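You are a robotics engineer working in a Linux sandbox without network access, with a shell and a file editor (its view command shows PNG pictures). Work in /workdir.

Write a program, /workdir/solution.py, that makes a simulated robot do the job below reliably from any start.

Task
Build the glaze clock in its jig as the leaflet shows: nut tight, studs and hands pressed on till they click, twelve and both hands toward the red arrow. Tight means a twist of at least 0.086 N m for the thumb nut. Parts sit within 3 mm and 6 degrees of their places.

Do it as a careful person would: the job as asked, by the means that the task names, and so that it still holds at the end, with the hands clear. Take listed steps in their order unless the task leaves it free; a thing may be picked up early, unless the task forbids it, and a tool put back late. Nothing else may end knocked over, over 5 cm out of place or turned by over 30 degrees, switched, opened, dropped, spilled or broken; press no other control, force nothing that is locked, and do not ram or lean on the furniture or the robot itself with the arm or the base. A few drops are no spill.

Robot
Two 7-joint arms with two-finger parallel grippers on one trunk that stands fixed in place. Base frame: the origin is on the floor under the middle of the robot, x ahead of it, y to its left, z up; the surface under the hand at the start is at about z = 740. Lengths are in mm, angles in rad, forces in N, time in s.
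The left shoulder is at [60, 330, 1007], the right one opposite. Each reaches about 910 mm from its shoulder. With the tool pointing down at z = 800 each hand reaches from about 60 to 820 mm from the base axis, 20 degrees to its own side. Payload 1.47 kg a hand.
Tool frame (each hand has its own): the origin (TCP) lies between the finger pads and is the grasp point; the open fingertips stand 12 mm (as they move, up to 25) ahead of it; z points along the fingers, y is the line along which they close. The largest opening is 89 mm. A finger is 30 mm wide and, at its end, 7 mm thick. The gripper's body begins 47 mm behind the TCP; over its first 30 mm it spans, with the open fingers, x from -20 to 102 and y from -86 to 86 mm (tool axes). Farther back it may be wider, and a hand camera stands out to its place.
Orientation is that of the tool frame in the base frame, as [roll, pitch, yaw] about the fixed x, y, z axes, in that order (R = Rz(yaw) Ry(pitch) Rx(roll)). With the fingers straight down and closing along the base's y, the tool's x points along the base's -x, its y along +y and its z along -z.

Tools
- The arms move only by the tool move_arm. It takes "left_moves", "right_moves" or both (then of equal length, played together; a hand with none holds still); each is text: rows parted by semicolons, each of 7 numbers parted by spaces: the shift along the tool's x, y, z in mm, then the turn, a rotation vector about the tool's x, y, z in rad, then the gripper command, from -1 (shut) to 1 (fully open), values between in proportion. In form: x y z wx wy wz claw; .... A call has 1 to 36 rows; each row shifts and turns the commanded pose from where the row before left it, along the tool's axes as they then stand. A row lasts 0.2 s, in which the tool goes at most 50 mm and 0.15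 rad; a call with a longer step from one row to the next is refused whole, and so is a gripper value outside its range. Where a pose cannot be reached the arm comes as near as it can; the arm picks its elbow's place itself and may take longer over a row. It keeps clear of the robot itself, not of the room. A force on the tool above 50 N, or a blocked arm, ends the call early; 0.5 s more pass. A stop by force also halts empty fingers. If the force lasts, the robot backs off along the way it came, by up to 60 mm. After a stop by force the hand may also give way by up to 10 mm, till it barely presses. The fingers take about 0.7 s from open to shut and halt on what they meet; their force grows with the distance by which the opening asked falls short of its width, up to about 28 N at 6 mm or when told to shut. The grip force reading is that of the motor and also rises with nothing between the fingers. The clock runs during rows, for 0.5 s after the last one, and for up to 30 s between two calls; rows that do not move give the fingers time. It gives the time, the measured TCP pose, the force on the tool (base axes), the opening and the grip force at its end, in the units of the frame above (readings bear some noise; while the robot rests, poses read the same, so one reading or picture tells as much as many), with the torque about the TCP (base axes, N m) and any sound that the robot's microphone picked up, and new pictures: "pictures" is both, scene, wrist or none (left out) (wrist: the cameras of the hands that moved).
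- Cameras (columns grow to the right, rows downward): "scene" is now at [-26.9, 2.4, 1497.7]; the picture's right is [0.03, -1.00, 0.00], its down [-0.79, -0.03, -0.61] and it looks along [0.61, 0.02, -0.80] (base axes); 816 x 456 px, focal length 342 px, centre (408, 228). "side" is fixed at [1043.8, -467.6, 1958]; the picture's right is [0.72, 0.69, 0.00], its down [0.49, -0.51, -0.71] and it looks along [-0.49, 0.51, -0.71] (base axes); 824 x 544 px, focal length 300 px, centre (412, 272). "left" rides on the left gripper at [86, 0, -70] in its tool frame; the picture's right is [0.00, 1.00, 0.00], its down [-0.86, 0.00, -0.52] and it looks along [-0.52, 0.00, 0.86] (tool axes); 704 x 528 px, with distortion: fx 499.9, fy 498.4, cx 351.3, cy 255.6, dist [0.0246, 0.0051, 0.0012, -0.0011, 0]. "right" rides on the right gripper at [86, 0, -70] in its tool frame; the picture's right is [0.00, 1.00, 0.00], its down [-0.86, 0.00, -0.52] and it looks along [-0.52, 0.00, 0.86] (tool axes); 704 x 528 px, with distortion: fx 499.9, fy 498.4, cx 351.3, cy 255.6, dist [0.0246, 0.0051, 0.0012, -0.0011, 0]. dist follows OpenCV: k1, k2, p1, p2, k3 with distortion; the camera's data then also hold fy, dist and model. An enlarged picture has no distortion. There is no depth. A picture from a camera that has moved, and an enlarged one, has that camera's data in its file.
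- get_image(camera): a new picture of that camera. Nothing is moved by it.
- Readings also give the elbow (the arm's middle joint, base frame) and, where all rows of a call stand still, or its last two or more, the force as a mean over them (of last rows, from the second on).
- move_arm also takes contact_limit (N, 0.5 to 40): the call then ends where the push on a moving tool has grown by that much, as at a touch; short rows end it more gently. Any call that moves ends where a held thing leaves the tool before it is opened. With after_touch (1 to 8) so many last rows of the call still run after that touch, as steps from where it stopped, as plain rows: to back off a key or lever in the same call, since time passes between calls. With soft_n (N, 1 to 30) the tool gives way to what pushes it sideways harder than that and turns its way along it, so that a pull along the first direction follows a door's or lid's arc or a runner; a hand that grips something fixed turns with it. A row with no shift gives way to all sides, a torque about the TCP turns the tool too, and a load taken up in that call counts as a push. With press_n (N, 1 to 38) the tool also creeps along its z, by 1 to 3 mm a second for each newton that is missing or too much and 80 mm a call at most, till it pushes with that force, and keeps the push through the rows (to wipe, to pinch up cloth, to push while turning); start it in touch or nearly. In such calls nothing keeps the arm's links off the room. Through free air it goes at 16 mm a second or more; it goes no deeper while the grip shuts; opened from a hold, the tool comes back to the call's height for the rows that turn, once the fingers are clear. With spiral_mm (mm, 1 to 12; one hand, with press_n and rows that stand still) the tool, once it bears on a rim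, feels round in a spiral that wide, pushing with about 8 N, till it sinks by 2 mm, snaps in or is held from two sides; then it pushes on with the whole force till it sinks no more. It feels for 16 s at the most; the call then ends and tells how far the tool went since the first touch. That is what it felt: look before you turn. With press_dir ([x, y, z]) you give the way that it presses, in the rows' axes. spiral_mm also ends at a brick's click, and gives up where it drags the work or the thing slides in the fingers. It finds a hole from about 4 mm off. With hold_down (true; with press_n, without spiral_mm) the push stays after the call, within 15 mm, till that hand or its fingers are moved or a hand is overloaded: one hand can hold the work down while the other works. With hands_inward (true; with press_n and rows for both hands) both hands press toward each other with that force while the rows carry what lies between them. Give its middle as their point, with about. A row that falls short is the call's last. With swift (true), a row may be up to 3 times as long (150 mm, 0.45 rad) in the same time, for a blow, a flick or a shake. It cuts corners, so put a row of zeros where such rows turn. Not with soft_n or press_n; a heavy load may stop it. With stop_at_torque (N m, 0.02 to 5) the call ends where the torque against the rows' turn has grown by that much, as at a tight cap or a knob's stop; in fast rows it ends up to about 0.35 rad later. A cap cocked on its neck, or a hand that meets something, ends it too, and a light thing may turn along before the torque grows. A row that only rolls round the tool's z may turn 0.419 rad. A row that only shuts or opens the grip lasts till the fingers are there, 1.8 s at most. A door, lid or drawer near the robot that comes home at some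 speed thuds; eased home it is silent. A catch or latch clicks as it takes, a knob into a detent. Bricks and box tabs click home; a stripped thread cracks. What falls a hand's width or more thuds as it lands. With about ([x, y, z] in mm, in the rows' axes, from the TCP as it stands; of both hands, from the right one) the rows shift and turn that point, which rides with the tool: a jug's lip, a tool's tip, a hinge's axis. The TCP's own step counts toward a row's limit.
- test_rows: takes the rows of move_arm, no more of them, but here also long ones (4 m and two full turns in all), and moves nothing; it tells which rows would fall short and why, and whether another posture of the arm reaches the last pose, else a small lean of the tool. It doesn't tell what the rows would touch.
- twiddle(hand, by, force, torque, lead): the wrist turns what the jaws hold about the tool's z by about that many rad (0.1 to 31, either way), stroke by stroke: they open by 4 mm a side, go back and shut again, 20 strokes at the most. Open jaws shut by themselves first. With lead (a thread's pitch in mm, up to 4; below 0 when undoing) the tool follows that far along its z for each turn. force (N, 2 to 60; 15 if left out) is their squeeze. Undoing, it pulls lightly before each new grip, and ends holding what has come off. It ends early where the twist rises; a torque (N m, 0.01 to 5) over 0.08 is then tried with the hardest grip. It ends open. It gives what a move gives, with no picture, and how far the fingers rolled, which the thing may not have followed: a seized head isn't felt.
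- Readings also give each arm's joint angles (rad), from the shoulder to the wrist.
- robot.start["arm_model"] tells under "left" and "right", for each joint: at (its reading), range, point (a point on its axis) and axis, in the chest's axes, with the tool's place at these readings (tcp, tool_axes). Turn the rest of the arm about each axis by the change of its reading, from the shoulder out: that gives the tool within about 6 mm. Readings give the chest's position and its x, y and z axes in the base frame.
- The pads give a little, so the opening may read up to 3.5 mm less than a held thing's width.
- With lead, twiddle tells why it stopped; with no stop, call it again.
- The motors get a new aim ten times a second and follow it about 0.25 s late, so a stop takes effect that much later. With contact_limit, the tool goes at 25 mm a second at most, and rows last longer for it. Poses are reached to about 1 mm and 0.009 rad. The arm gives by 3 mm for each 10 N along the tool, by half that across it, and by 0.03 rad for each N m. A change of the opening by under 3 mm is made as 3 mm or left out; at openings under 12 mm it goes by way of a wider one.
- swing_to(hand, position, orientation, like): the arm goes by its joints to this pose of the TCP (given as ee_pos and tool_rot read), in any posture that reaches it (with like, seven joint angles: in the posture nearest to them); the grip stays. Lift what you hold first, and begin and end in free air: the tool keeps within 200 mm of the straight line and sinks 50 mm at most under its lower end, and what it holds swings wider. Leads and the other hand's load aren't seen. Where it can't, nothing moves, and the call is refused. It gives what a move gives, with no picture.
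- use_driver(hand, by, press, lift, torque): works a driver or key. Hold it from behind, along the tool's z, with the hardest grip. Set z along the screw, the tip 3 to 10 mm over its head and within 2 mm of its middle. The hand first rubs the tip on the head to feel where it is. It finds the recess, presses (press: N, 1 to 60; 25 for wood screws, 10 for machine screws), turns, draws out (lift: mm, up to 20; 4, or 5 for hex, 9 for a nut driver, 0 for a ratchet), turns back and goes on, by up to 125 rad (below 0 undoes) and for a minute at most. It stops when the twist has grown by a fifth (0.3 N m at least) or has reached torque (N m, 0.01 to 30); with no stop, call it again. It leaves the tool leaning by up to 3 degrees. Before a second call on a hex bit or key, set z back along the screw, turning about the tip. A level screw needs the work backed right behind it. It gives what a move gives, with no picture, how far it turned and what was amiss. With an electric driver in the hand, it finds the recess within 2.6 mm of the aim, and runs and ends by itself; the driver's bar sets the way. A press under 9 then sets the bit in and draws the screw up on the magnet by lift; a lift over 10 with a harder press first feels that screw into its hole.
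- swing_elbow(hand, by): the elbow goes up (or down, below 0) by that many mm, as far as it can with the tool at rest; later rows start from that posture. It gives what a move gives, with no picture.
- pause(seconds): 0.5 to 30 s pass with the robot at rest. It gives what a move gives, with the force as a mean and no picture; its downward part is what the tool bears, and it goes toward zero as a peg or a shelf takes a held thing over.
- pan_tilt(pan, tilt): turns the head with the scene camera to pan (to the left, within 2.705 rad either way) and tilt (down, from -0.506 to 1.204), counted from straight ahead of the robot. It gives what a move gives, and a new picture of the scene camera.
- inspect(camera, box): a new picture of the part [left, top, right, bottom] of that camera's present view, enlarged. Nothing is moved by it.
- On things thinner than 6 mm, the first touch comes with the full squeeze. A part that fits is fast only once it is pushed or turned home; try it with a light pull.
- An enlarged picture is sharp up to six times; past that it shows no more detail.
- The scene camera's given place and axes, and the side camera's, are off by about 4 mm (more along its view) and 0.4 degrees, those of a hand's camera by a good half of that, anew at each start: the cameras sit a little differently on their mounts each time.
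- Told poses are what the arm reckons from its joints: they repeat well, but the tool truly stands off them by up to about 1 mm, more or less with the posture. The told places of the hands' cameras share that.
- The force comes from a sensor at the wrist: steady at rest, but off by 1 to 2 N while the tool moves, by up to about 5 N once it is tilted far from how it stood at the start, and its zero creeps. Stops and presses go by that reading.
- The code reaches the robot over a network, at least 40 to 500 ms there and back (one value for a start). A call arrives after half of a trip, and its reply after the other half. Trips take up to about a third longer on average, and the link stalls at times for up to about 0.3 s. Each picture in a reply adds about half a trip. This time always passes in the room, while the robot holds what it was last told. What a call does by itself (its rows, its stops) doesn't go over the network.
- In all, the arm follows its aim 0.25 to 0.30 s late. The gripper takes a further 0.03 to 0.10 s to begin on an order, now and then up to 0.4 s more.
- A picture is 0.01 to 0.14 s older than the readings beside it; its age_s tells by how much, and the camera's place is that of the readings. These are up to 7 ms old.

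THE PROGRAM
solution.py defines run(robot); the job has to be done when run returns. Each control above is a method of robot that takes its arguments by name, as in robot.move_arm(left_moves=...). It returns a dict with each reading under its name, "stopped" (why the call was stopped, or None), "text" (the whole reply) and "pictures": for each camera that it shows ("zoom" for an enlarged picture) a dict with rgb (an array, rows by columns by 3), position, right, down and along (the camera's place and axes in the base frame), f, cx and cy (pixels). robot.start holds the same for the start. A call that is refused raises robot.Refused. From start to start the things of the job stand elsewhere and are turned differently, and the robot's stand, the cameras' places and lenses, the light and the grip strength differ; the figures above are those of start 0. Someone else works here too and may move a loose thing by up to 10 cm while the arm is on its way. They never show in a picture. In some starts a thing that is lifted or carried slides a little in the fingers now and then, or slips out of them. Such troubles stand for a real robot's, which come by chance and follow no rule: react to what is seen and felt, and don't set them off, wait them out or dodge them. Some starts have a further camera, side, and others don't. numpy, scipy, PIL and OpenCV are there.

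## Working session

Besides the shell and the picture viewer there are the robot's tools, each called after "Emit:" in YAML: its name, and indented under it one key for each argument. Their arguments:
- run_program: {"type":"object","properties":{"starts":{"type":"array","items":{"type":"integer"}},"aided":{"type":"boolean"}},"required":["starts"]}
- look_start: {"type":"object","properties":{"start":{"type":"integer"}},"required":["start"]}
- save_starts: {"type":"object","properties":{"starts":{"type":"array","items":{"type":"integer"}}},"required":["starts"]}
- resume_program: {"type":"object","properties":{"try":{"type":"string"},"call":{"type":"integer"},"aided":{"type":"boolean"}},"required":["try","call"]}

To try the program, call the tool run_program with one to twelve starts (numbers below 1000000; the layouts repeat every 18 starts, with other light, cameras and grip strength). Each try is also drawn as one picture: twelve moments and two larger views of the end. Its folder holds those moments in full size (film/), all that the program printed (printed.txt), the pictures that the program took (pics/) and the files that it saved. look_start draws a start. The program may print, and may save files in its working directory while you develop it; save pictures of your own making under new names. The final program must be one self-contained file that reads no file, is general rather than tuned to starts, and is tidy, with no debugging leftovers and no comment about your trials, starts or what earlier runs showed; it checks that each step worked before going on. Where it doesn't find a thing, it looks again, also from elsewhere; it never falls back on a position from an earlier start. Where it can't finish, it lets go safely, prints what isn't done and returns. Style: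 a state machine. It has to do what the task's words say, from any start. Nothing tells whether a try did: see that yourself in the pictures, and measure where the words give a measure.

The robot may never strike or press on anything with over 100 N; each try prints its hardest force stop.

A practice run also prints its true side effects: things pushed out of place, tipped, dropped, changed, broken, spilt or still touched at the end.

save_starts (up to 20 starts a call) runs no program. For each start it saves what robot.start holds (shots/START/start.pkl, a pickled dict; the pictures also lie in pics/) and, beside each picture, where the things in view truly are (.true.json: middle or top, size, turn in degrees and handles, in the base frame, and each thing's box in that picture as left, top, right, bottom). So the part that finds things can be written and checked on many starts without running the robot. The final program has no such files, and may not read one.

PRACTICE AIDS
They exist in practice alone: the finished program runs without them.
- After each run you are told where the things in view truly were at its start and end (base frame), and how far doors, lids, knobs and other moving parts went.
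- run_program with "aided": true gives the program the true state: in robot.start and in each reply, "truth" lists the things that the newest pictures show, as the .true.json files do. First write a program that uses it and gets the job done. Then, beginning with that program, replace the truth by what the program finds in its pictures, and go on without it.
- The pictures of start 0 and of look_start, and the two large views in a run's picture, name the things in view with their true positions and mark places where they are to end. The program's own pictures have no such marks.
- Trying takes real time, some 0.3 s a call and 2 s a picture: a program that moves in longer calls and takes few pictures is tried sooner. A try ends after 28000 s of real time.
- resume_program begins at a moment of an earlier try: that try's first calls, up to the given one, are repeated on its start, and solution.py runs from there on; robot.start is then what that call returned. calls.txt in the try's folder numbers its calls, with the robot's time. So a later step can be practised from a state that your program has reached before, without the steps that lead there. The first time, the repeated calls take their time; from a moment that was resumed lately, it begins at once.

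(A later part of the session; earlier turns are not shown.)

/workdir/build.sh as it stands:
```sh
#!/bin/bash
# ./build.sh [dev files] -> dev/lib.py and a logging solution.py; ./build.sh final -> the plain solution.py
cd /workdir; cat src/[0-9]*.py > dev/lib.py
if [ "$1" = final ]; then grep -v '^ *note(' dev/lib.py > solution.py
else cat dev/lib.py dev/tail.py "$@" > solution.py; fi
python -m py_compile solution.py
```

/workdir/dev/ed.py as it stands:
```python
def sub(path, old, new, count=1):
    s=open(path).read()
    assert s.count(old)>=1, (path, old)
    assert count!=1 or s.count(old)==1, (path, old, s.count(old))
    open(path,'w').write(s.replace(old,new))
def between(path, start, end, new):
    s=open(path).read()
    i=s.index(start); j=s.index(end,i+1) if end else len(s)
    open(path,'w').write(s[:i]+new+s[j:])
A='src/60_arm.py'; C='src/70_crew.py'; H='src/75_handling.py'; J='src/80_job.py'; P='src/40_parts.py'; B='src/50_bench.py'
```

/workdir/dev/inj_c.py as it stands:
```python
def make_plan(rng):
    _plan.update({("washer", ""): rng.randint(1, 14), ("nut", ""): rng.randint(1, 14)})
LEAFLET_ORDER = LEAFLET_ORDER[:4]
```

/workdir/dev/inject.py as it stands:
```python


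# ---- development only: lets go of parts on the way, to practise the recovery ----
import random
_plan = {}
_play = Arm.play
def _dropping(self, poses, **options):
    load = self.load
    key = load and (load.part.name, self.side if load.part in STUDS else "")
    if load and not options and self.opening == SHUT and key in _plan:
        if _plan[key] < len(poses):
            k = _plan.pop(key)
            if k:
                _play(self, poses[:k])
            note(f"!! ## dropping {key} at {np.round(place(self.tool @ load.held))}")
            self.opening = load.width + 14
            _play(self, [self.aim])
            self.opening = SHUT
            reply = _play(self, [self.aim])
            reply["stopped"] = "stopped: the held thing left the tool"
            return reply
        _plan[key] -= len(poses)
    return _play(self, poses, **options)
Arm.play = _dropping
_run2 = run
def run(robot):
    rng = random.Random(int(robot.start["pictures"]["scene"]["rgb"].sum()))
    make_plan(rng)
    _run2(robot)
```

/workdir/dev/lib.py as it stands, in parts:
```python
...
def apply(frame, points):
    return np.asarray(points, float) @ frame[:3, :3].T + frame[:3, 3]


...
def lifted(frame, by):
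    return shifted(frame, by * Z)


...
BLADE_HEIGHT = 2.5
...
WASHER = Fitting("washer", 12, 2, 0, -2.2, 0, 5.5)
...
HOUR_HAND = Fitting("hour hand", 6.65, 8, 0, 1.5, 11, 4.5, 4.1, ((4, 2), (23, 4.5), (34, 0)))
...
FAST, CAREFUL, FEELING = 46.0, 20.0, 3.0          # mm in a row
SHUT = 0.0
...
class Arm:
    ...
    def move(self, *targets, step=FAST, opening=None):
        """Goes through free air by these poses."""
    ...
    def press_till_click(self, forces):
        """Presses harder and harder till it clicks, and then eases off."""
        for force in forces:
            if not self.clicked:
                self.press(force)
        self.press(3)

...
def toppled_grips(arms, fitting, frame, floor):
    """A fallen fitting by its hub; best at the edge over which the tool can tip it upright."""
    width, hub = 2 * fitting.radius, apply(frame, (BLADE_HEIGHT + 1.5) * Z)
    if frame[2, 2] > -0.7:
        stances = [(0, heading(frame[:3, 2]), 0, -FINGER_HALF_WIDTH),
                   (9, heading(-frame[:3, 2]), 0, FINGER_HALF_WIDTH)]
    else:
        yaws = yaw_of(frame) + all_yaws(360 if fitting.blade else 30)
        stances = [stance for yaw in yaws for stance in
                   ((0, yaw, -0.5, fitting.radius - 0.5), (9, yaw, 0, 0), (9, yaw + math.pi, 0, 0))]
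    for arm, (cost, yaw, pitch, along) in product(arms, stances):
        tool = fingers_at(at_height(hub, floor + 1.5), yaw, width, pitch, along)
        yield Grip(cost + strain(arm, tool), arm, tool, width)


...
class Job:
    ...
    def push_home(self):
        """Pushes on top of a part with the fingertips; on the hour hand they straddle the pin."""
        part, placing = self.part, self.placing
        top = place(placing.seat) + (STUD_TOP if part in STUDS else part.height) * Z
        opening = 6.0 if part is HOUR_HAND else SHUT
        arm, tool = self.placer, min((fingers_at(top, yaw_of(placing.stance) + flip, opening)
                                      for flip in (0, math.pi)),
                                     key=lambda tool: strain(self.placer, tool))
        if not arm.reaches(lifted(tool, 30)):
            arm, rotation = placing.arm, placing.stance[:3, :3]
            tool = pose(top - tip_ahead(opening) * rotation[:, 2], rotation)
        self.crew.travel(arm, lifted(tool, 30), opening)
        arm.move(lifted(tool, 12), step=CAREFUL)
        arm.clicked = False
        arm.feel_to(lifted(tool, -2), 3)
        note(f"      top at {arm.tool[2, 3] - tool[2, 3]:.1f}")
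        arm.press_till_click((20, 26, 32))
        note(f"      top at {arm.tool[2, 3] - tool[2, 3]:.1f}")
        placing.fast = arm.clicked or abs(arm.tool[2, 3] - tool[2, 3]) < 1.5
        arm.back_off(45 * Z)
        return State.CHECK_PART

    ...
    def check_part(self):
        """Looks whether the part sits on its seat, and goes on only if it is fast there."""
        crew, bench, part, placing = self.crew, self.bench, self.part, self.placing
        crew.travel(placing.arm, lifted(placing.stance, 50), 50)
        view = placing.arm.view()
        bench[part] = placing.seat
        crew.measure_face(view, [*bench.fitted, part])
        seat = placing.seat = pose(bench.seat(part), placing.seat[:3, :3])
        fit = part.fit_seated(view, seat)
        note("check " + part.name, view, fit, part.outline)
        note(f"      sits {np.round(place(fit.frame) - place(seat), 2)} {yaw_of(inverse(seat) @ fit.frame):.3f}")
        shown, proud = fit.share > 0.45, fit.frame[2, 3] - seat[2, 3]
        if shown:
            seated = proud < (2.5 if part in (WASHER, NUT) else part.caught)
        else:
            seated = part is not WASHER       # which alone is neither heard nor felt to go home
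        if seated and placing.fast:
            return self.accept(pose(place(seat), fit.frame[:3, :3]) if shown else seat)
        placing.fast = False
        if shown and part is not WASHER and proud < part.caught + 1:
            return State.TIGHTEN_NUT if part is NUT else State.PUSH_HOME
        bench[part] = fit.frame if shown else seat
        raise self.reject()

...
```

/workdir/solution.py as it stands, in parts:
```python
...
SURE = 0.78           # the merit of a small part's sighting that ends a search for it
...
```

View /tmp/m.png

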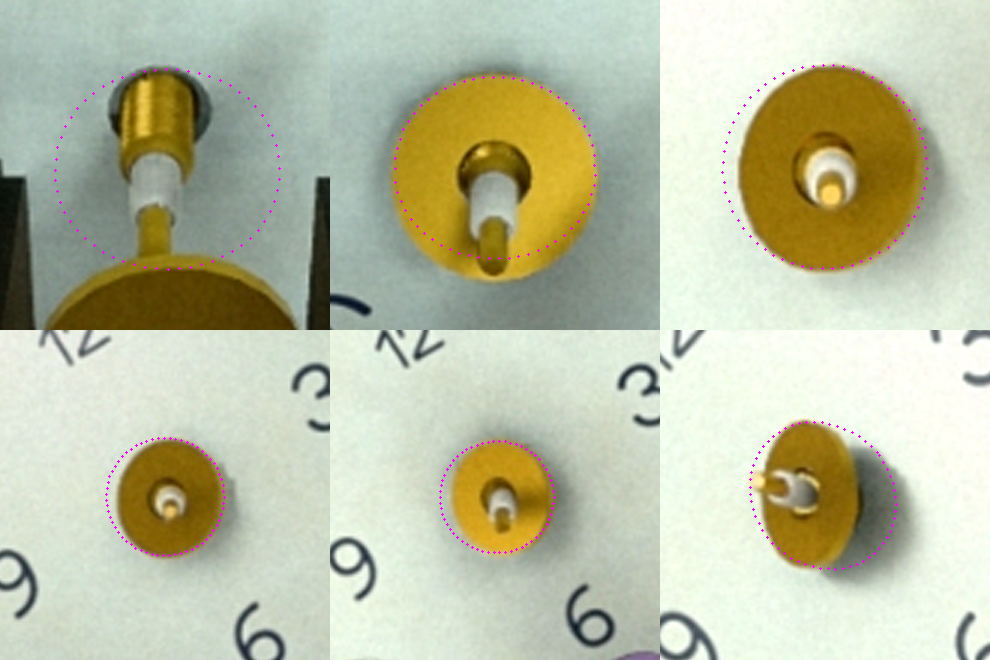

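```bash
cd /workdir && cat > /tmp/e.py <<'EOF'
import sys; sys.path.insert(0,'dev')
from ed import *
sub(H,'''    width, hub = 2 * fitting.radius, apply(frame, (BLADE_HEIGHT + 1.5) * Z)
''','''    width, hub = 2 * fitting.radius, apply(frame, min(BLADE_HEIGHT + 1.5, fitting.height - 4) * Z)
''')
sub(J,'''        if shown and part is not WASHER and proud < part.caught + 1:
''','''        if shown and (part is WASHER or proud < part.caught + 1):
''')
sub(J,'''"""Pushes on top of a part with the fingertips; on the hour hand they straddle the pin."""''',
      '''"""Pushes on top of a part with the fingertips, which straddle what stands out of it."""''')
sub(J,'''        opening = 6.0 if part is HOUR_HAND else SHUT
''','''        opening = {WASHER: 12.0, HOUR_HAND: 6.0}.get(part, SHUT)
''')
sub(J,'''        arm.move(lifted(tool, 12), step=CAREFUL)
        arm.clicked = False
''','''        arm.move(lifted(tool, 18), step=CAREFUL)
        arm.clicked = False
''')
sub(J,'''        arm.press_till_click((20, 26, 32))
''','''        arm.press_till_click((8,) if part is WASHER else (20, 26, 32))
''')
EOF
python /tmp/e.py && ./build.sh dev/inject.py dev/inj_c.py && python dev/lint.py
```

```text
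blank runs []
2786 lines
```

Emit:
run_program:
  starts: [25,23,24,21]

```text
start 25: the program ran to its end; ended at 844 s after 533 calls; force stops 0; side effects: none; picture: runs/038_start25/film.png
truly, at the start (base frame, mm): clock movement middle [419.0, 205.0, 765.0], turned -30.0 degrees; clock face middle [569.0, 314.0, 750.0], turned -2.0 degrees; brass washer middle [398.0, -156.0, 759.0], turned -90.0 degrees; thumb nut middle [398.0, -202.0, 762.0], turned -90.0 degrees; hour stud middle [366.0, 9.0, 748.0], turned 10.0 degrees; hour stud middle [592.0, -35.0, 750.0], turned 97.0 degrees; hour stud middle [353.0, -320.0, 748.0], turned 20.0 degrees; hour stud middle [462.0, -55.0, 748.0], turned -137.0 degrees; hour stud middle [383.0, 119.0, 748.0], turned 171.0 degrees; hour stud middle [348.0, -93.0, 748.0], turned -71.0 degrees; hour stud middle [646.0, -364.0, 748.0], turned -36.0 degrees; hour stud middle [649.0, -59.0, 748.0], turned -6.0 degrees; hour stud middle [311.0, 143.0, 748.0], turned 97.0 degrees; hour stud middle [349.0, -216.0, 748.0], turned 41.0 degrees; hour stud middle [421.0, -35.0, 749.0], turned -115.0 degrees; hour stud middle [410.0, -120.0, 748.0], turned 140.0 degrees
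truly, at the end (base frame, mm): clock movement middle [524.0, 50.0, 777.0], turned -90.0 degrees; clock face middle [516.0, 51.0, 778.0], turned -88.0 degrees; brass washer middle [488.0, -3.0, 775.0], turned -88.0 degrees; thumb nut middle [398.0, -202.0, 762.0], turned -90.0 degrees; hour stud middle [366.0, 9.0, 748.0], turned 10.0 degrees; hour stud middle [456.0, 194.0, 748.0], turned 24.0 degrees; hour stud middle [353.0, -320.0, 748.0], turned 20.0 degrees; hour stud middle [462.0, -85.0, 748.0], turned -137.0 degrees; hour stud middle [383.0, 119.0, 748.0], turned 171.0 degrees; hour stud middle [348.0, -93.0, 748.0], turned -71.0 degrees; hour stud middle [646.0, -364.0, 748.0], turned -36.0 degrees; hour stud middle [649.0, -59.0, 748.0], turned -6.0 degrees; hour stud middle [311.0, 143.0, 748.0], turned 97.0 degrees; hour stud middle [349.0, -216.0, 748.0], turned 41.0 degrees; hour stud middle [380.0, 193.0, 748.0], turned -142.0 degrees; hour stud middle [410.0, -120.0, 748.0], turned 140.0 degrees
Not fitted: washer, nut; the washer is no longer where it was.

start 23: the program ran to its end; ended at 446 s after 192 calls; force stops 0; side effects: none; picture: runs/038_start23/film.png
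truly, at the start (base frame, mm): clock movement middle [450.0, -47.0, 765.0], turned -120.0 degrees; clock face middle [613.0, 150.0, 750.0], turned -175.0 degrees; brass washer middle [525.0, -226.0, 759.0], turned -90.0 degrees; thumb nut middle [525.0, -272.0, 762.0], turned -90.0 degrees; hour stud middle [622.0, -454.0, 748.0], turned -109.0 degrees; hour stud middle [606.0, -281.0, 748.0], turned 82.0 degrees; hour stud middle [447.0, -99.0, 748.0], turned 64.0 degrees; hour stud middle [459.0, -319.0, 748.0], turned -26.0 degrees; hour stud middle [737.0, -66.0, 748.0], turned 175.0 degrees; hour stud middle [551.0, -418.0, 748.0], turned 97.0 degrees; hour stud middle [614.0, -149.0, 748.0], turned 154.0 degrees; hour stud middle [467.0, -204.0, 748.0], turned 31.0 degrees; hour stud middle [437.0, 40.0, 748.0], turned 162.0 degrees; hour stud middle [450.0, -232.0, 748.0], turned 99.0 degrees; hour stud middle [725.0, -178.0, 748.0], turned -158.0 degrees; hour stud middle [454.0, -263.0, 748.0], turned -23.0 degrees
truly, at the end (base frame, mm): clock movement middle [624.0, -50.0, 777.0], turned -89.0 degrees; clock face middle [614.0, -50.0, 778.0], turned -90.0 degrees; brass washer middle [615.0, -50.0, 775.0], turned -132.0 degrees; thumb nut middle [615.0, -50.0, 780.0], turned -106.0 degrees; hour stud middle [622.0, -454.0, 748.0], turned -109.0 degrees; hour stud middle [606.0, -281.0, 748.0], turned 82.0 degrees; hour stud middle [459.0, -319.0, 748.0], turned -26.0 degrees; hour stud middle [476.0, 90.0, 748.0], turned 176.0 degrees; hour stud middle [551.0, -418.0, 748.0], turned 97.0 degrees; hour stud middle [452.0, -24.0, 748.0], turned 139.0 degrees; hour stud middle [467.0, -204.0, 748.0], turned 31.0 degrees; hour stud middle [437.0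, 40.0, 748.0], turned 162.0 degrees; hour stud middle [450.0, -232.0, 748.0], turned 99.0 degrees; hour stud middle [725.0, -178.0, 748.0], turned -158.0 degrees; hour stud middle [454.0, -263.0, 748.0], turned -23.0 degrees; hour hand middle [539.0, -318.0, 762.0], turned -90.0 degrees
The clock is built.

start 24: the program ran to its end; ended at 625 s after 352 calls; force stops 1, the hardest at 50 N; side effects: none; picture: runs/038_start24/film.png
truly, at the start (base frame, mm): clock movement middle [301.0, 191.0, 765.0], turned 142.0 degrees; clock face middle [453.0, 262.0, 750.0], turned -178.0 degrees; brass washer middle [389.0, -135.0, 759.0], turned -88.0 degrees; thumb nut middle [390.0, -181.0, 762.0], turned -88.0 degrees; hour stud middle [282.0, 53.0, 748.0], turned 162.0 degrees; hour stud middle [246.0, -99.0, 748.0], turned 82.0 degrees; hour stud middle [344.0, -199.0, 748.0], turned -45.0 degrees; hour stud middle [624.0, 43.0, 748.0], turned -53.0 degrees; hour stud middle [358.0, -125.0, 748.0], turned 46.0 degrees; hour stud middle [305.0, -25.0, 748.0], turned 41.0 degrees; hour stud middle [560.0, -396.0, 748.0], turned 14.0 degrees; hour stud middle [533.0, -333.0, 748.0], turned -90.0 degrees; hour stud middle [328.0, 67.0, 749.0], turned 163.0 degrees; hour stud middle [441.0, -371.0, 748.0], turned -167.0 degrees; hour stud middle [572.0, -43.0, 748.0], turned -67.0 degrees; hour stud middle [403.0, -82.0, 748.0], turned -31.0 degrees
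truly, at the end (base frame, mm): clock movement middle [474.0, 50.0, 777.0], turned -90.0 degrees; clock face middle [464.0, 49.0, 778.0], turned -90.0 degrees; brass washer middle [458.0, -22.0, 782.0], turned -5.0 degrees; thumb nut middle [390.0, -181.0, 762.0], turned -88.0 degrees; hour stud middle [282.0, 53.0, 748.0], turned 162.0 degrees; hour stud middle [246.0, -99.0, 748.0], turned 82.0 degrees; hour stud middle [344.0, -199.0, 748.0], turned -45.0 degrees; hour stud middle [624.0, 43.0, 748.0], turned -53.0 degrees; hour stud middle [358.0, -125.0, 748.0], turned 46.0 degrees; hour stud middle [305.0, -25.0, 748.0], turned 41.0 degrees; hour stud middle [560.0, -396.0, 748.0], turned 14.0 degrees; hour stud middle [533.0, -333.0, 748.0], turned -90.0 degrees; hour stud middle [328.0, 67.0, 749.0], turned 163.0 degrees; hour stud middle [441.0, -371.0, 748.0], turned -167.0 degrees; hour stud middle [572.0, -43.0, 748.0], turned -67.0 degrees; hour stud middle [403.0, -82.0, 748.0], turned -31.0 degrees
Not fitted: washer, nut; the washer does not show from near.

start 21: the program ran to its end; ended at 650 s after 430 calls; force stops 0; side effects: none; picture: runs/038_start21/film.png
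truly, at the start (base frame, mm): clock movement middle [395.0, 215.0, 765.0], turned 12.0 degrees; clock face middle [582.0, 185.0, 750.0], turned -99.0 degrees; brass washer middle [475.0, -176.0, 759.0], turned -90.0 degrees; thumb nut middle [475.0, -222.0, 762.0], turned -90.0 degrees; hour stud middle [617.0, -452.0, 748.0], turned 44.0 degrees; hour stud middle [350.0, -374.0, 748.0], turned 147.0 degrees; hour stud middle [563.0, -379.0, 748.0], turned 60.0 degrees; hour stud middle [697.0, -3.0, 748.0], turned 139.0 degrees; hour stud middle [555.0, -208.0, 748.0], turned -145.0 degrees; hour stud middle [660.0, -429.0, 748.0], turned -28.0 degrees; hour stud middle [417.0, -364.0, 748.0], turned -26.0 degrees; hour stud middle [385.0, -179.0, 748.0], turned 17.0 degrees; hour stud middle [433.0, -124.0, 748.0], turned 137.0 degrees; hour stud middle [488.0, -110.0, 748.0], turned 24.0 degrees; hour stud middle [722.0, -252.0, 748.0], turned 106.0 degrees; hour stud middle [372.0, -106.0, 748.0], turned -29.0 degrees
truly, at the end (base frame, mm): clock movement middle [574.0, 0.0, 777.0], turned -90.0 degrees; clock face middle [564.0, -1.0, 778.0], turned -90.0 degrees; brass washer middle [492.0, -133.0, 741.0], turned -98.0 degrees; thumb nut middle [475.0, -222.0, 762.0], turned -90.0 degrees; hour stud middle [617.0, -452.0, 748.0], turned 44.0 degrees; hour stud middle [350.0, -374.0, 748.0], turned 147.0 degrees; hour stud middle [563.0, -379.0, 748.0], turned 60.0 degrees; hour stud middle [555.0, -208.0, 748.0], turned -145.0 degrees; hour stud middle [660.0, -429.0, 748.0], turned -28.0 degrees; hour stud middle [417.0, -364.0, 748.0], turned -26.0 degrees; hour stud middle [385.0, -179.0, 748.0], turned 17.0 degrees; hour stud middle [433.0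, -124.0, 748.0], turned 137.0 degrees; hour stud middle [505.0, -95.0, 748.0], turned -140.0 degrees; hour stud middle [722.0, -252.0, 748.0], turned 106.0 degrees; hour stud middle [372.0, -106.0, 748.0], turned -29.0 degrees; hour hand middle [489.0, -268.0, 762.0], turned -90.0 degrees
Not fitted: washer, nut; the fingers missed the washer.
```

```bash
cd /workdir && ./build.sh && cp solution.py dev/solution_039.py
```

```text
(no output)
```

Emit:
run_program:
  starts: [99,100,101,102,103,104,105,106,107,108,109,110]

```text
start 99: the program ran to its end; ended at 1318 s after 705 calls; force stops 0; side effects: none; picture: runs/039_start99/film.png
truly, at the start (base frame, mm): clock movement middle [410.0, 145.0, 765.0], turned 11.0 degrees; clock face middle [512.0, 356.0, 750.0], turned 131.0 degrees; brass washer middle [469.0, -135.0, 759.0], turned -93.0 degrees; thumb nut middle [467.0, -181.0, 762.0], turned -93.0 degrees; hour stud middle [394.0, -3.0, 748.0], turned 177.0 degrees; hour stud middle [696.0, 155.0, 748.0], turned 110.0 degrees; hour stud middle [384.0, -232.0, 748.0], turned 78.0 degrees; hour stud middle [375.0, -134.0, 748.0], turned -49.0 degrees; hour stud middle [591.0, -45.0, 748.0], turned 168.0 degrees; hour stud middle [484.0, -328.0, 748.0], turned -16.0 degrees; hour stud middle [393.0, -54.0, 748.0], turned -60.0 degrees; hour stud middle [397.0, -359.0, 748.0], turned -101.0 degrees; hour stud middle [597.0, -383.0, 748.0], turned 26.0 degrees; hour stud middle [713.0, -197.0, 748.0], turned -56.0 degrees; hour stud middle [665.0, -48.0, 748.0], turned -123.0 degrees; hour stud middle [466.0, -39.0, 748.0], turned 15.0 degrees
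truly, at the end (base frame, mm): clock movement middle [574.0, 50.0, 777.0], turned -89.0 degrees; clock face middle [565.0, 50.0, 778.0], turned -92.0 degrees; brass washer middle [565.0, 50.0, 775.0], turned -84.0 degrees; thumb nut middle [565.0, 50.0, 780.0], turned -93.0 degrees; hour stud middle [626.0, 48.0, 779.0], turned 77.0 degrees; hour stud middle [616.0, 18.0, 779.0], turned -95.0 degrees; hour stud middle [593.0, -4.0, 779.0], turned 36.0 degrees; hour stud middle [562.0, -11.0, 779.0], turned -11.0 degrees; hour stud middle [532.0, -2.0, 779.0], turned 104.0 degrees; hour stud middle [511.0, 22.0, 779.0], turned 130.0 degrees; hour stud middle [504.0, 52.0, 779.0], turned 96.0 degrees; hour stud middle [513.0, 83.0, 779.0], turned 48.0 degrees; hour stud middle [536.0, 104.0, 779.0], turned 18.0 degrees; hour stud middle [567.0, 111.0, 779.0], turned 42.0 degrees; hour stud middle [597.0, 102.0, 779.0], turned 135.0 degrees; hour stud middle [619.0, 79.0, 779.0], turned -165.0 degrees
The clock is built.

start 100: the program ran to its end; ended at 1377 s after 746 calls; force stops 0; side effects: none; picture: runs/039_start100/film.png
truly, at the start (base frame, mm): clock movement middle [397.0, 52.0, 765.0], turned 63.0 degrees; clock face middle [538.0, 371.0, 750.0], turned 33.0 degrees; brass washer middle [420.0, -118.0, 759.0], turned -87.0 degrees; thumb nut middle [422.0, -164.0, 762.0], turned -87.0 degrees; hour stud middle [651.0, 137.0, 750.0], turned -119.0 degrees; hour stud middle [687.0, 35.0, 748.0], turned -20.0 degrees; hour stud middle [719.0, -153.0, 748.0], turned 86.0 degrees; hour stud middle [696.0, -28.0, 748.0], turned -36.0 degrees; hour stud middle [430.0, 165.0, 748.0], turned 148.0 degrees; hour stud middle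 [700.0, 22.0, 748.0], turned 153.0 degrees; hour stud middle [705.0, -119.0, 748.0], turned 16.0 degrees; hour stud middle [533.0, -76.0, 748.0], turned -4.0 degrees; hour stud middle [512.0, 152.0, 748.0], turned -31.0 degrees; hour stud middle [507.0, -345.0, 748.0], turned -61.0 degrees; hour stud middle [571.0, -340.0, 748.0], turned -155.0 degrees; hour stud middle [476.0, -315.0, 748.0], turned -95.0 degrees
truly, at the end (base frame, mm): clock movement middle [574.0, 50.0, 777.0], turned -89.0 degrees; clock face middle [565.0, 51.0, 778.0], turned -89.0 degrees; brass washer middle [565.0, 51.0, 775.0], turned -79.0 degrees; thumb nut middle [565.0, 50.0, 780.0], turned -94.0 degrees; hour stud middle [626.0, 52.0, 779.0], turned -132.0 degrees; hour stud middle [619.0, 21.0, 779.0], turned -161.0 degrees; hour stud middle [597.0, -2.0, 779.0], turned 16.0 degrees; hour stud middle [567.0, -10.0, 779.0], turned 8.0 degrees; hour stud middle [536.0, -3.0, 779.0], turned -15.0 degrees; hour stud middle [513.0, 19.0, 779.0], turned 109.0 degrees; hour stud middle [504.0, 49.0, 779.0], turned 78.0 degrees; hour stud middle [512.0, 80.0, 779.0], turned 67.0 degrees; hour stud middle [534.0, 103.0, 779.0], turned 18.0 degrees; hour stud middle [564.0, 112.0, 779.0], turned 7.0 degrees; hour stud middle [595.0, 104.0, 779.0], turned 130.0 degrees; hour stud middle [618.0, 82.0, 779.0], turned 163.0 degrees
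The clock is built.

start 101: the program ran to its end; ended at 1372 s after 755 calls; force stops 0; side effects: none; picture: runs/039_start101/film.png
truly, at the start (base frame, mm): clock movement middle [339.0, 83.0, 765.0], turned 180.0 degrees; clock face middle [467.0, 293.0, 750.0], turned 97.0 degrees; brass washer middle [425.0, -126.0, 759.0], turned -90.0 degrees; thumb nut middle [425.0, -172.0, 762.0], turned -90.0 degrees; hour stud middle [493.0, -34.0, 750.0], turned -116.0 degrees; hour stud middle [532.0, -396.0, 748.0], turned -94.0 degrees; hour stud middle [373.0, -72.0, 748.0], turned 19.0 degrees; hour stud middle [323.0, -175.0, 748.0], turned -64.0 degrees; hour stud middle [384.0, -31.0, 748.0], turned -26.0 degrees; hour stud middle [563.0, -71.0, 748.0], turned -31.0 degrees; hour stud middle [634.0, -363.0, 748.0], turned -28.0 degrees; hour stud middle [435.0, -36.0, 750.0], turned 68.0 degrees; hour stud middle [480.0, -376.0, 748.0], turned 166.0 degrees; hour stud middle [393.0, 89.0, 748.0], turned 171.0 degrees; hour stud middle [497.0, -332.0, 748.0], turned 150.0 degrees; hour stud middle [399.0, -310.0, 748.0], turned -167.0 degrees
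truly, at the end (base frame, mm): clock movement middle [524.0, 50.0, 777.0], turned -89.0 degrees; clock face middle [515.0, 51.0, 778.0], turned -91.0 degrees; brass washer middle [515.0, 50.0, 775.0], turned -75.0 degrees; thumb nut middle [515.0, 50.0, 780.0], turned -93.0 degrees; hour stud middle [576.0, 49.0, 779.0], turned -73.0 degrees; hour stud middle [567.0, 19.0, 779.0], turned 47.0 degrees; hour stud middle [544.0, -3.0, 779.0], turned 37.0 degrees; hour stud middle [514.0, -10.0, 779.0], turned -12.0 degrees; hour stud middle [483.0, -2.0, 779.0], turned -36.0 degrees; hour stud middle [462.0, 21.0, 779.0], turned 108.0 degrees; hour stud middle [454.0, 52.0, 779.0], turned 80.0 degrees; hour stud middle [463.0, 82.0, 779.0], turned 65.0 degrees; hour stud middle [486.0, 104.0, 779.0], turned 40.0 degrees; hour stud middle [516.0, 112.0, 779.0], turned 39.0 degrees; hour stud middle [547.0, 103.0, 779.0], turned 174.0 degrees; hour stud middle [568.0, 80.0, 779.0], turned -72.0 degrees
The clock is built.

start 102: the program ran to its end; ended at 1335 s after 746 calls; force stops 0; side effects: none; picture: runs/039_start102/film.png
truly, at the start (base frame, mm): clock movement middle [508.0, 25.0, 765.0], turned -153.0 degrees; clock face middle [629.0, 391.0, 750.0], turned 20.0 degrees; brass washer middle [526.0, -156.0, 759.0], turned -84.0 degrees; thumb nut middle [531.0, -202.0, 762.0], turned -84.0 degrees; hour stud middle [684.0, -67.0, 748.0], turned -10.0 degrees; hour stud middle [447.0, -207.0, 748.0], turned -62.0 degrees; hour stud middle [562.0, -53.0, 748.0], turned 13.0 degrees; hour stud middle [594.0, -98.0, 748.0], turned -19.0 degrees; hour stud middle [695.0, 148.0, 748.0], turned -19.0 degrees; hour stud middle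 [689.0, -381.0, 748.0], turned -17.0 degrees; hour stud middle [560.0, -109.0, 750.0], turned -76.0 degrees; hour stud middle [806.0, -213.0, 748.0], turned 35.0 degrees; hour stud middle [578.0, 226.0, 748.0], turned 5.0 degrees; hour stud middle [651.0, -71.0, 748.0], turned 4.0 degrees; hour stud middle [783.0, 58.0, 748.0], turned 13.0 degrees; hour stud middle [794.0, -35.0, 748.0], turned -98.0 degrees
truly, at the end (base frame, mm): clock movement middle [674.0, 50.0, 777.0], turned -88.0 degrees; clock face middle [664.0, 50.0, 778.0], turned -89.0 degrees; brass washer middle [665.0, 50.0, 775.0], turned -68.0 degrees; thumb nut middle [665.0, 50.0, 780.0], turned -52.0 degrees; hour stud middle [725.0, 50.0, 779.0], turned 83.0 degrees; hour stud middle [717.0, 20.0, 779.0], turned 64.0 degrees; hour stud middle [695.0, -3.0, 779.0], turned -115.0 degrees; hour stud middle [665.0, -11.0, 779.0], turned -8.0 degrees; hour stud middle [634.0, -4.0, 779.0], turned -34.0 degrees; hour stud middle [612.0, 19.0, 779.0], turned 117.0 degrees; hour stud middle [603.0, 49.0, 779.0], turned 79.0 degrees; hour stud middle [611.0, 80.0, 779.0], turned 33.0 degrees; hour stud middle [633.0, 102.0, 779.0], turned 37.0 degrees; hour stud middle [664.0, 111.0, 779.0], turned -10.0 degrees; hour stud middle [694.0, 103.0, 779.0], turned 125.0 degrees; hour stud middle [717.0, 81.0, 779.0], turned 170.0 degrees
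The clock is built.

start 103: the program ran to its end; ended at 1508 s after 805 calls; force stops 0; side effects: none; picture: runs/039_start103/film.png
truly, at the start (base frame, mm): clock movement middle [416.0, 33.0, 765.0], turned -95.0 degrees; clock face middle [509.0, 330.0, 750.0], turned -6.0 degrees; brass washer middle [475.0, -76.0, 759.0], turned -90.0 degrees; thumb nut middle [475.0, -122.0, 762.0], turned -90.0 degrees; hour stud middle [685.0, -134.0, 748.0], turned 156.0 degrees; hour stud middle [415.0, -58.0, 748.0], turned -157.0 degrees; hour stud middle [497.0, -305.0, 748.0], turned 55.0 degrees; hour stud middle [407.0, 85.0, 748.0], turned 121.0 degrees; hour stud middle [529.0, -351.0, 748.0], turned -167.0 degrees; hour stud middle [617.0, -320.0, 748.0], turned -23.0 degrees; hour stud middle [476.0, 3.0, 748.0], turned -116.0 degrees; hour stud middle [578.0, -356.0, 748.0], turned 95.0 degrees; hour stud middle [684.0, 105.0, 750.0], turned 125.0 degrees; hour stud middle [402.0, -69.0, 748.0], turned -164.0 degrees; hour stud middle [387.0, -41.0, 750.0], turned -9.0 degrees; hour stud middle [686.0, 2.0, 748.0], turned 79.0 degrees
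truly, at the end (base frame, mm): clock movement middle [574.0, 100.0, 777.0], turned -89.0 degrees; clock face middle [565.0, 101.0, 778.0], turned -91.0 degrees; brass washer middle [565.0, 101.0, 775.0], turned -102.0 degrees; thumb nut middle [565.0, 100.0, 780.0], turned -90.0 degrees; hour stud middle [626.0, 100.0, 779.0], turned 82.0 degrees; hour stud middle [617.0, 69.0, 779.0], turned 123.0 degrees; hour stud middle [595.0, 47.0, 779.0], turned -125.0 degrees; hour stud middle [564.0, 40.0, 779.0], turned 7.0 degrees; hour stud middle [534.0, 48.0, 779.0], turned 158.0 degrees; hour stud middle [512.0, 71.0, 779.0], turned 115.0 degrees; hour stud middle [504.0, 102.0, 779.0], turned 153.0 degrees; hour stud middle [513.0, 132.0, 779.0], turned 76.0 degrees; hour stud middle [535.0, 154.0, 779.0], turned 178.0 degrees; hour stud middle [566.0, 162.0, 779.0], turned -7.0 degrees; hour stud middle [596.0, 153.0, 779.0], turned -5.0 degrees; hour stud middle [618.0, 130.0, 779.0], turned 112.0 degrees
The clock is built.

start 104: the program ran to its end; ended at 1338 s after 727 calls; force stops 0; side effects: none; picture: runs/039_start104/film.png
truly, at the start (base frame, mm): clock movement middle [452.0, 277.0, 765.0], turned 172.0 degrees; clock face middle [664.0, 502.0, 750.0], turned -179.0 degrees; brass washer middle [525.0, 24.0, 759.0], turned -90.0 degrees; thumb nut middle [525.0, -22.0, 762.0], turned -90.0 degrees; hour stud middle [752.0, 230.0, 748.0], turned 136.0 degrees; hour stud middle [502.0, 281.0, 748.0], turned -90.0 degrees; hour stud middle [460.0, -158.0, 748.0], turned 42.0 degrees; hour stud middle [537.0, 61.0, 748.0], turned -34.0 degrees; hour stud middle [638.0, -222.0, 751.0], turned 87.0 degrees; hour stud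 middle [761.0, -78.0, 748.0], turned 66.0 degrees; hour stud middle [644.0, -191.0, 748.0], turned -84.0 degrees; hour stud middle [773.0, -121.0, 749.0], turned -36.0 degrees; hour stud middle [455.0, 167.0, 748.0], turned 81.0 degrees; hour stud middle [404.0, 18.0, 748.0], turned 7.0 degrees; hour stud middle [773.0, 45.0, 748.0], turned 75.0 degrees; hour stud middle [704.0, -167.0, 748.0], turned 118.0 degrees
truly, at the end (base frame, mm): clock face middle [615.0, 200.0, 778.0], turned -93.0 degrees; brass washer middle [616.0, 200.0, 775.0], turned -73.0 degrees; thumb nut middle [616.0, 200.0, 780.0], turned -104.0 degrees; hour stud middle [676.0, 197.0, 779.0], turned 80.0 degrees; hour stud middle [667.0, 167.0, 779.0], turned 51.0 degrees; hour stud middle [643.0, 146.0, 779.0], turned 32.0 degrees; hour stud middle [612.0, 139.0, 779.0], turned -11.0 degrees; hour stud middle [582.0, 149.0, 779.0], turned 106.0 degrees; hour stud middle [561.0, 172.0, 779.0], turned 111.0 degrees; hour stud middle [554.0, 203.0, 779.0], turned 148.0 degrees; hour stud middle [564.0, 233.0, 779.0], turned 67.0 degrees; hour stud middle [588.0, 254.0, 779.0], turned 35.0 degrees; hour stud middle [619.0, 261.0, 779.0], turned 25.0 degrees; hour stud middle [649.0, 251.0, 779.0], turned 138.0 degrees; hour stud middle [670.0, 228.0, 779.0], turned 129.0 degrees; hour hand middle [629.0, 200.0, 790.0], turned -90.0 degrees
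The clock is built.

start 105: the program ran to its end; ended at 1498 s after 775 calls; force stops 0; side effects: none; picture: runs/039_start105/film.png
truly, at the start (base frame, mm): clock movement middle [508.0, 154.0, 765.0], turned 96.0 degrees; clock face middle [572.0, 396.0, 750.0], turned -174.0 degrees; brass washer middle [512.0, -114.0, 759.0], turned -85.0 degrees; thumb nut middle [517.0, -160.0, 762.0], turned -85.0 degrees; hour stud middle [756.0, -282.0, 748.0], turned 128.0 degrees; hour stud middle [489.0, 62.0, 748.0], turned -100.0 degrees; hour stud middle [444.0, -79.0, 748.0], turned 9.0 degrees; hour stud middle [533.0, -310.0, 748.0], turned 43.0 degrees; hour stud middle [447.0, -269.0, 748.0], turned -173.0 degrees; hour stud middle [409.0, -184.0, 748.0], turned 131.0 degrees; hour stud middle [642.0, -396.0, 748.0], turned -26.0 degrees; hour stud middle [605.0, -34.0, 748.0], turned -54.0 degrees; hour stud middle [638.0, 142.0, 748.0], turned -133.0 degrees; hour stud middle [652.0, -70.0, 748.0], turned -115.0 degrees; hour stud middle [764.0, -194.0, 748.0], turned -97.0 degrees; hour stud middle [718.0, -79.0, 748.0], turned 151.0 degrees
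truly, at the end (base frame, mm): clock movement middle [624.0, 50.0, 777.0], turned -89.0 degrees; clock face middle [615.0, 50.0, 778.0], turned -89.0 degrees; brass washer middle [615.0, 50.0, 775.0], turned -78.0 degrees; thumb nut middle [615.0, 50.0, 780.0], turned -80.0 degrees; hour stud middle [676.0, 51.0, 779.0], turned 79.0 degrees; hour stud middle [669.0, 21.0, 779.0], turned -76.0 degrees; hour stud middle [647.0, -2.0, 779.0], turned 18.0 degrees; hour stud middle [616.0, -11.0, 779.0], turned 9.0 degrees; hour stud middle [586.0, -3.0, 779.0], turned -23.0 degrees; hour stud middle [563.0, 19.0, 779.0], turned 125.0 degrees; hour stud middle [554.0, 49.0, 779.0], turned 90.0 degrees; hour stud middle [562.0, 80.0, 779.0], turned 66.0 degrees; hour stud middle [584.0, 103.0, 779.0], turned 41.0 degrees; hour stud middle [614.0, 111.0, 779.0], turned 29.0 degrees; hour stud middle [645.0, 104.0, 779.0], turned 156.0 degrees; hour stud middle [668.0, 82.0, 779.0], turned 125.0 degrees
The clock is built.

start 106: the program ran to its end; ended at 1729 s after 764 calls; force stops 0; side effects: none; picture: runs/039_start106/film.png
truly, at the start (base frame, mm): clock movement middle [406.0, 18.0, 765.0], turned -102.0 degrees; clock face middle [469.0, 235.0, 750.0], turned 14.0 degrees; brass washer middle [472.0, -177.0, 759.0], turned -92.0 degrees; thumb nut middle [471.0, -223.0, 762.0], turned -92.0 degrees; hour stud middle [674.0, -382.0, 748.0], turned -43.0 degrees; hour stud middle [420.0, -73.0, 748.0], turned 8.0 degrees; hour stud middle [418.0, -97.0, 748.0], turned 142.0 degrees; hour stud middle [579.0, -413.0, 748.0], turned -118.0 degrees; hour stud middle [421.0, -365.0, 748.0], turned 8.0 degrees; hour stud middle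 [591.0, -84.0, 750.0], turned -96.0 degrees; hour stud middle [615.0, -84.0, 748.0], turned 101.0 degrees; hour stud middle [370.0, -61.0, 748.0], turned 147.0 degrees; hour stud middle [525.0, -138.0, 748.0], turned -111.0 degrees; hour stud middle [549.0, -104.0, 748.0], turned -142.0 degrees; hour stud middle [362.0, -251.0, 748.0], turned -69.0 degrees; hour stud middle [662.0, -130.0, 750.0], turned -167.0 degrees
truly, at the end (base frame, mm): clock movement middle [574.0, 0.0, 777.0], turned -89.0 degrees; clock face middle [565.0, -1.0, 778.0], turned -90.0 degrees; brass washer middle [565.0, 0.0, 775.0], turned -79.0 degrees; thumb nut middle [565.0, 0.0, 780.0], turned -84.0 degrees; hour stud middle [626.0, -1.0, 779.0], turned 24.0 degrees; hour stud middle [617.0, -31.0, 779.0], turned 46.0 degrees; hour stud middle [595.0, -54.0, 779.0], turned 18.0 degrees; hour stud middle [564.0, -62.0, 779.0], turned 4.0 degrees; hour stud middle [534.0, -53.0, 779.0], turned -42.0 degrees; hour stud middle [512.0, -31.0, 779.0], turned 122.0 degrees; hour stud middle [504.0, 0.0, 779.0], turned 149.0 degrees; hour stud middle [512.0, 30.0, 779.0], turned 12.0 degrees; hour stud middle [534.0, 52.0, 779.0], turned 30.0 degrees; hour stud middle [565.0, 60.0, 779.0], turned -14.0 degrees; hour stud middle [595.0, 52.0, 779.0], turned 140.0 degrees; hour stud middle [618.0, 30.0, 779.0], turned 144.0 degrees
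The clock is built.

start 107: the program ran to its end; ended at 1285 s after 687 calls; force stops 0; side effects: none; picture: runs/039_start107/film.png
truly, at the start (base frame, mm): clock movement middle [357.0, 70.0, 765.0], turned -70.0 degrees; clock face middle [437.0, 328.0, 750.0], turned -141.0 degrees; brass washer middle [425.0, -76.0, 759.0], turned -90.0 degrees; thumb nut middle [425.0, -122.0, 762.0], turned -90.0 degrees; hour stud middle [446.0, -295.0, 750.0], turned -4.0 degrees; hour stud middle [523.0, 10.0, 748.0], turned 105.0 degrees; hour stud middle [635.0, -1.0, 748.0], turned 31.0 degrees; hour stud middle [423.0, -6.0, 748.0], turned -72.0 degrees; hour stud middle [305.0, -167.0, 748.0], turned -118.0 degrees; hour stud middle [475.0, -295.0, 748.0], turned -121.0 degrees; hour stud middle [642.0, -274.0, 748.0], turned 140.0 degrees; hour stud middle [464.0, -15.0, 748.0], turned 48.0 degrees; hour stud middle [628.0, -188.0, 748.0], turned 163.0 degrees; hour stud middle [394.0, 113.0, 748.0], turned -19.0 degrees; hour stud middle [325.0, -115.0, 748.0], turned -148.0 degrees; hour stud middle [291.0, -26.0, 748.0], turned -39.0 degrees
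truly, at the end (base frame, mm): clock movement middle [524.0, 100.0, 777.0], turned -89.0 degrees; clock face middle [516.0, 100.0, 778.0], turned -89.0 degrees; brass washer middle [515.0, 100.0, 775.0], turned -100.0 degrees; thumb nut middle [515.0, 100.0, 780.0], turned -90.0 degrees; hour stud middle [577.0, 101.0, 779.0], turned 134.0 degrees; hour stud middle [569.0, 70.0, 779.0], turned 105.0 degrees; hour stud middle [547.0, 47.0, 779.0], turned 42.0 degrees; hour stud middle [516.0, 39.0, 779.0], turned 5.0 degrees; hour stud middle [486.0, 47.0, 779.0], turned -40.0 degrees; hour stud middle [463.0, 69.0, 779.0], turned 74.0 degrees; hour stud middle [455.0, 99.0, 779.0], turned 79.0 degrees; hour stud middle [462.0, 130.0, 779.0], turned 32.0 degrees; hour stud middle [484.0, 152.0, 779.0], turned 24.0 degrees; hour stud middle [515.0, 161.0, 779.0], turned -43.0 degrees; hour stud middle [545.0, 153.0, 779.0], turned 177.0 degrees; hour stud middle [568.0, 131.0, 779.0], turned 76.0 degrees
The clock is built.

start 108: the program ran to its end; ended at 1384 s after 692 calls; force stops 0; side effects: none; picture: runs/039_start108/film.png
truly, at the start (base frame, mm): clock movement middle [555.0, 107.0, 765.0], turned -121.0 degrees; clock face middle [586.0, 340.0, 750.0], turned 55.0 degrees; brass washer middle [530.0, -213.0, 759.0], turned -95.0 degrees; thumb nut middle [526.0, -259.0, 762.0], turned -95.0 degrees; hour stud middle [678.0, 97.0, 748.0], turned -52.0 degrees; hour stud middle [735.0, -367.0, 748.0], turned -39.0 degrees; hour stud middle [738.0, -327.0, 748.0], turned -161.0 degrees; hour stud middle [684.0, -369.0, 748.0], turned -144.0 degrees; hour stud middle [468.0, 98.0, 748.0], turned -19.0 degrees; hour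 stud middle [570.0, -415.0, 748.0], turned 82.0 degrees; hour stud middle [648.0, -429.0, 748.0], turned -56.0 degrees; hour stud middle [546.0, -136.0, 748.0], turned -74.0 degrees; hour stud middle [493.0, -29.0, 748.0], turned 150.0 degrees; hour stud middle [405.0, -320.0, 748.0], turned 147.0 degrees; hour stud middle [771.0, -129.0, 748.0], turned 87.0 degrees; hour stud middle [524.0, -107.0, 748.0], turned 59.0 degrees
truly, at the end (base frame, mm): clock movement middle [624.0, 0.0, 777.0], turned -89.0 degrees; clock face middle [615.0, 0.0, 778.0], turned -90.0 degrees; brass washer middle [615.0, 0.0, 775.0], turned -80.0 degrees; thumb nut middle [615.0, 0.0, 780.0], turned -108.0 degrees; hour stud middle [676.0, 0.0, 779.0], turned 78.0 degrees; hour stud middle [668.0, -30.0, 779.0], turned 51.0 degrees; hour stud middle [646.0, -52.0, 779.0], turned 42.0 degrees; hour stud middle [615.0, -61.0, 779.0], turned -12.0 degrees; hour stud middle [585.0, -52.0, 779.0], turned -36.0 degrees; hour stud middle [562.0, -30.0, 779.0], turned 142.0 degrees; hour stud middle [554.0, 1.0, 779.0], turned 77.0 degrees; hour stud middle [562.0, 31.0, 779.0], turned 54.0 degrees; hour stud middle [585.0, 53.0, 779.0], turned -104.0 degrees; hour stud middle [615.0, 61.0, 779.0], turned 12.0 degrees; hour stud middle [646.0, 53.0, 779.0], turned 125.0 degrees; hour stud middle [668.0, 31.0, 779.0], turned 92.0 degrees
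The clock is built.

start 109: the program ran to its end; ended at 1419 s after 763 calls; force stops 0; side effects: none; picture: runs/039_start109/film.png
truly, at the start (base frame, mm): clock movement middle [508.0, 308.0, 765.0], turned -69.0 degrees; clock face middle [699.0, 441.0, 750.0], turned -73.0 degrees; brass washer middle [575.0, -73.0, 759.0], turned -92.0 degrees; thumb nut middle [573.0, -119.0, 762.0], turned -92.0 degrees; hour stud middle [592.0, -35.0, 748.0], turned -36.0 degrees; hour stud middle [811.0, -116.0, 748.0], turned 131.0 degrees; hour stud middle [721.0, -362.0, 748.0], turned -49.0 degrees; hour stud middle [640.0, -258.0, 748.0], turned 96.0 degrees; hour stud middle [675.0, 0.0, 748.0], turned 47.0 degrees; hour stud middle [522.0, -97.0, 748.0], turned -45.0 degrees; hour stud middle [692.0, -300.0, 748.0], turned 14.0 degrees; hour stud middle [792.0, 102.0, 748.0], turned 50.0 degrees; hour stud middle [512.0, 60.0, 748.0], turned -96.0 degrees; hour stud middle [759.0, -295.0, 748.0], turned -82.0 degrees; hour stud middle [623.0, 193.0, 751.0], turned -69.0 degrees; hour stud middle [814.0, 95.0, 748.0], turned -164.0 degrees
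truly, at the end (base frame, mm): clock movement middle [674.0, 100.0, 777.0], turned -89.0 degrees; clock face middle [666.0, 99.0, 778.0], turned -90.0 degrees; brass washer middle [665.0, 99.0, 775.0], turned -95.0 degrees; thumb nut middle [665.0, 100.0, 780.0], turned -92.0 degrees; hour stud middle [727.0, 99.0, 779.0], turned 93.0 degrees; hour stud middle [719.0, 69.0, 779.0], turned 48.0 degrees; hour stud middle [696.0, 47.0, 779.0], turned 20.0 degrees; hour stud middle [666.0, 38.0, 779.0], turned -8.0 degrees; hour stud middle [635.0, 47.0, 779.0], turned 145.0 degrees; hour stud middle [613.0, 69.0, 779.0], turned 124.0 degrees; hour stud middle [605.0, 99.0, 779.0], turned 96.0 degrees; hour stud middle [613.0, 130.0, 779.0], turned 102.0 degrees; hour stud middle [635.0, 152.0, 779.0], turned 24.0 degrees; hour stud middle [666.0, 160.0, 779.0], turned 13.0 degrees; hour stud middle [696.0, 152.0, 779.0], turned -58.0 degrees; hour stud middle [719.0, 130.0, 779.0], turned 171.0 degrees
The clock is built.

start 110: the program ran to its end; ended at 1268 s after 706 calls; force stops 0; side effects: none; picture: runs/039_start110/film.png
truly, at the start (base frame, mm): clock movement middle [328.0, 128.0, 765.0], turned -12.0 degrees; clock face middle [506.0, 310.0, 750.0], turned 7.0 degrees; brass washer middle [353.0, -101.0, 759.0], turned -92.0 degrees; thumb nut middle [351.0, -147.0, 762.0], turned -92.0 degrees; hour stud middle [303.0, -155.0, 748.0], turned -15.0 degrees; hour stud middle [583.0, 50.0, 750.0], turned 22.0 degrees; hour stud middle [473.0, -37.0, 748.0], turned 60.0 degrees; hour stud middle [620.0, -294.0, 748.0], turned 94.0 degrees; hour stud middle [439.0, -71.0, 748.0], turned 27.0 degrees; hour stud middle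 [567.0, -233.0, 748.0], turned -124.0 degrees; hour stud middle [321.0, -37.0, 748.0], turned 4.0 degrees; hour stud middle [306.0, -183.0, 748.0], turned 39.0 degrees; hour stud middle [567.0, -78.0, 748.0], turned -141.0 degrees; hour stud middle [307.0, -371.0, 748.0], turned -86.0 degrees; hour stud middle [306.0, -80.0, 748.0], turned 91.0 degrees; hour stud middle [307.0, 34.0, 748.0], turned -110.0 degrees
truly, at the end (base frame, mm): clock face middle [465.0, 50.0, 778.0], turned -90.0 degrees; brass washer middle [465.0, 50.0, 775.0], turned -92.0 degrees; thumb nut middle [465.0, 50.0, 780.0], turned -91.0 degrees; hour stud middle [526.0, 49.0, 779.0], turned 81.0 degrees; hour stud middle [518.0, 19.0, 779.0], turned -134.0 degrees; hour stud middle [495.0, -3.0, 779.0], turned -16.0 degrees; hour stud middle [465.0, -11.0, 779.0], turned -13.0 degrees; hour stud middle [434.0, -3.0, 779.0], turned -9.0 degrees; hour stud middle [412.0, 20.0, 779.0], turned 112.0 degrees; hour stud middle [404.0, 50.0, 779.0], turned 76.0 degrees; hour stud middle [412.0, 81.0, 779.0], turned 45.0 degrees; hour stud middle [435.0, 103.0, 779.0], turned 19.0 degrees; hour stud middle [465.0, 111.0, 779.0], turned -35.0 degrees; hour stud middle [496.0, 102.0, 779.0], turned 137.0 degrees; hour stud middle [518.0, 80.0, 779.0], turned 123.0 degrees; hour hand middle [479.0, 50.0, 790.0], turned -90.0 degrees
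The clock is built.
```

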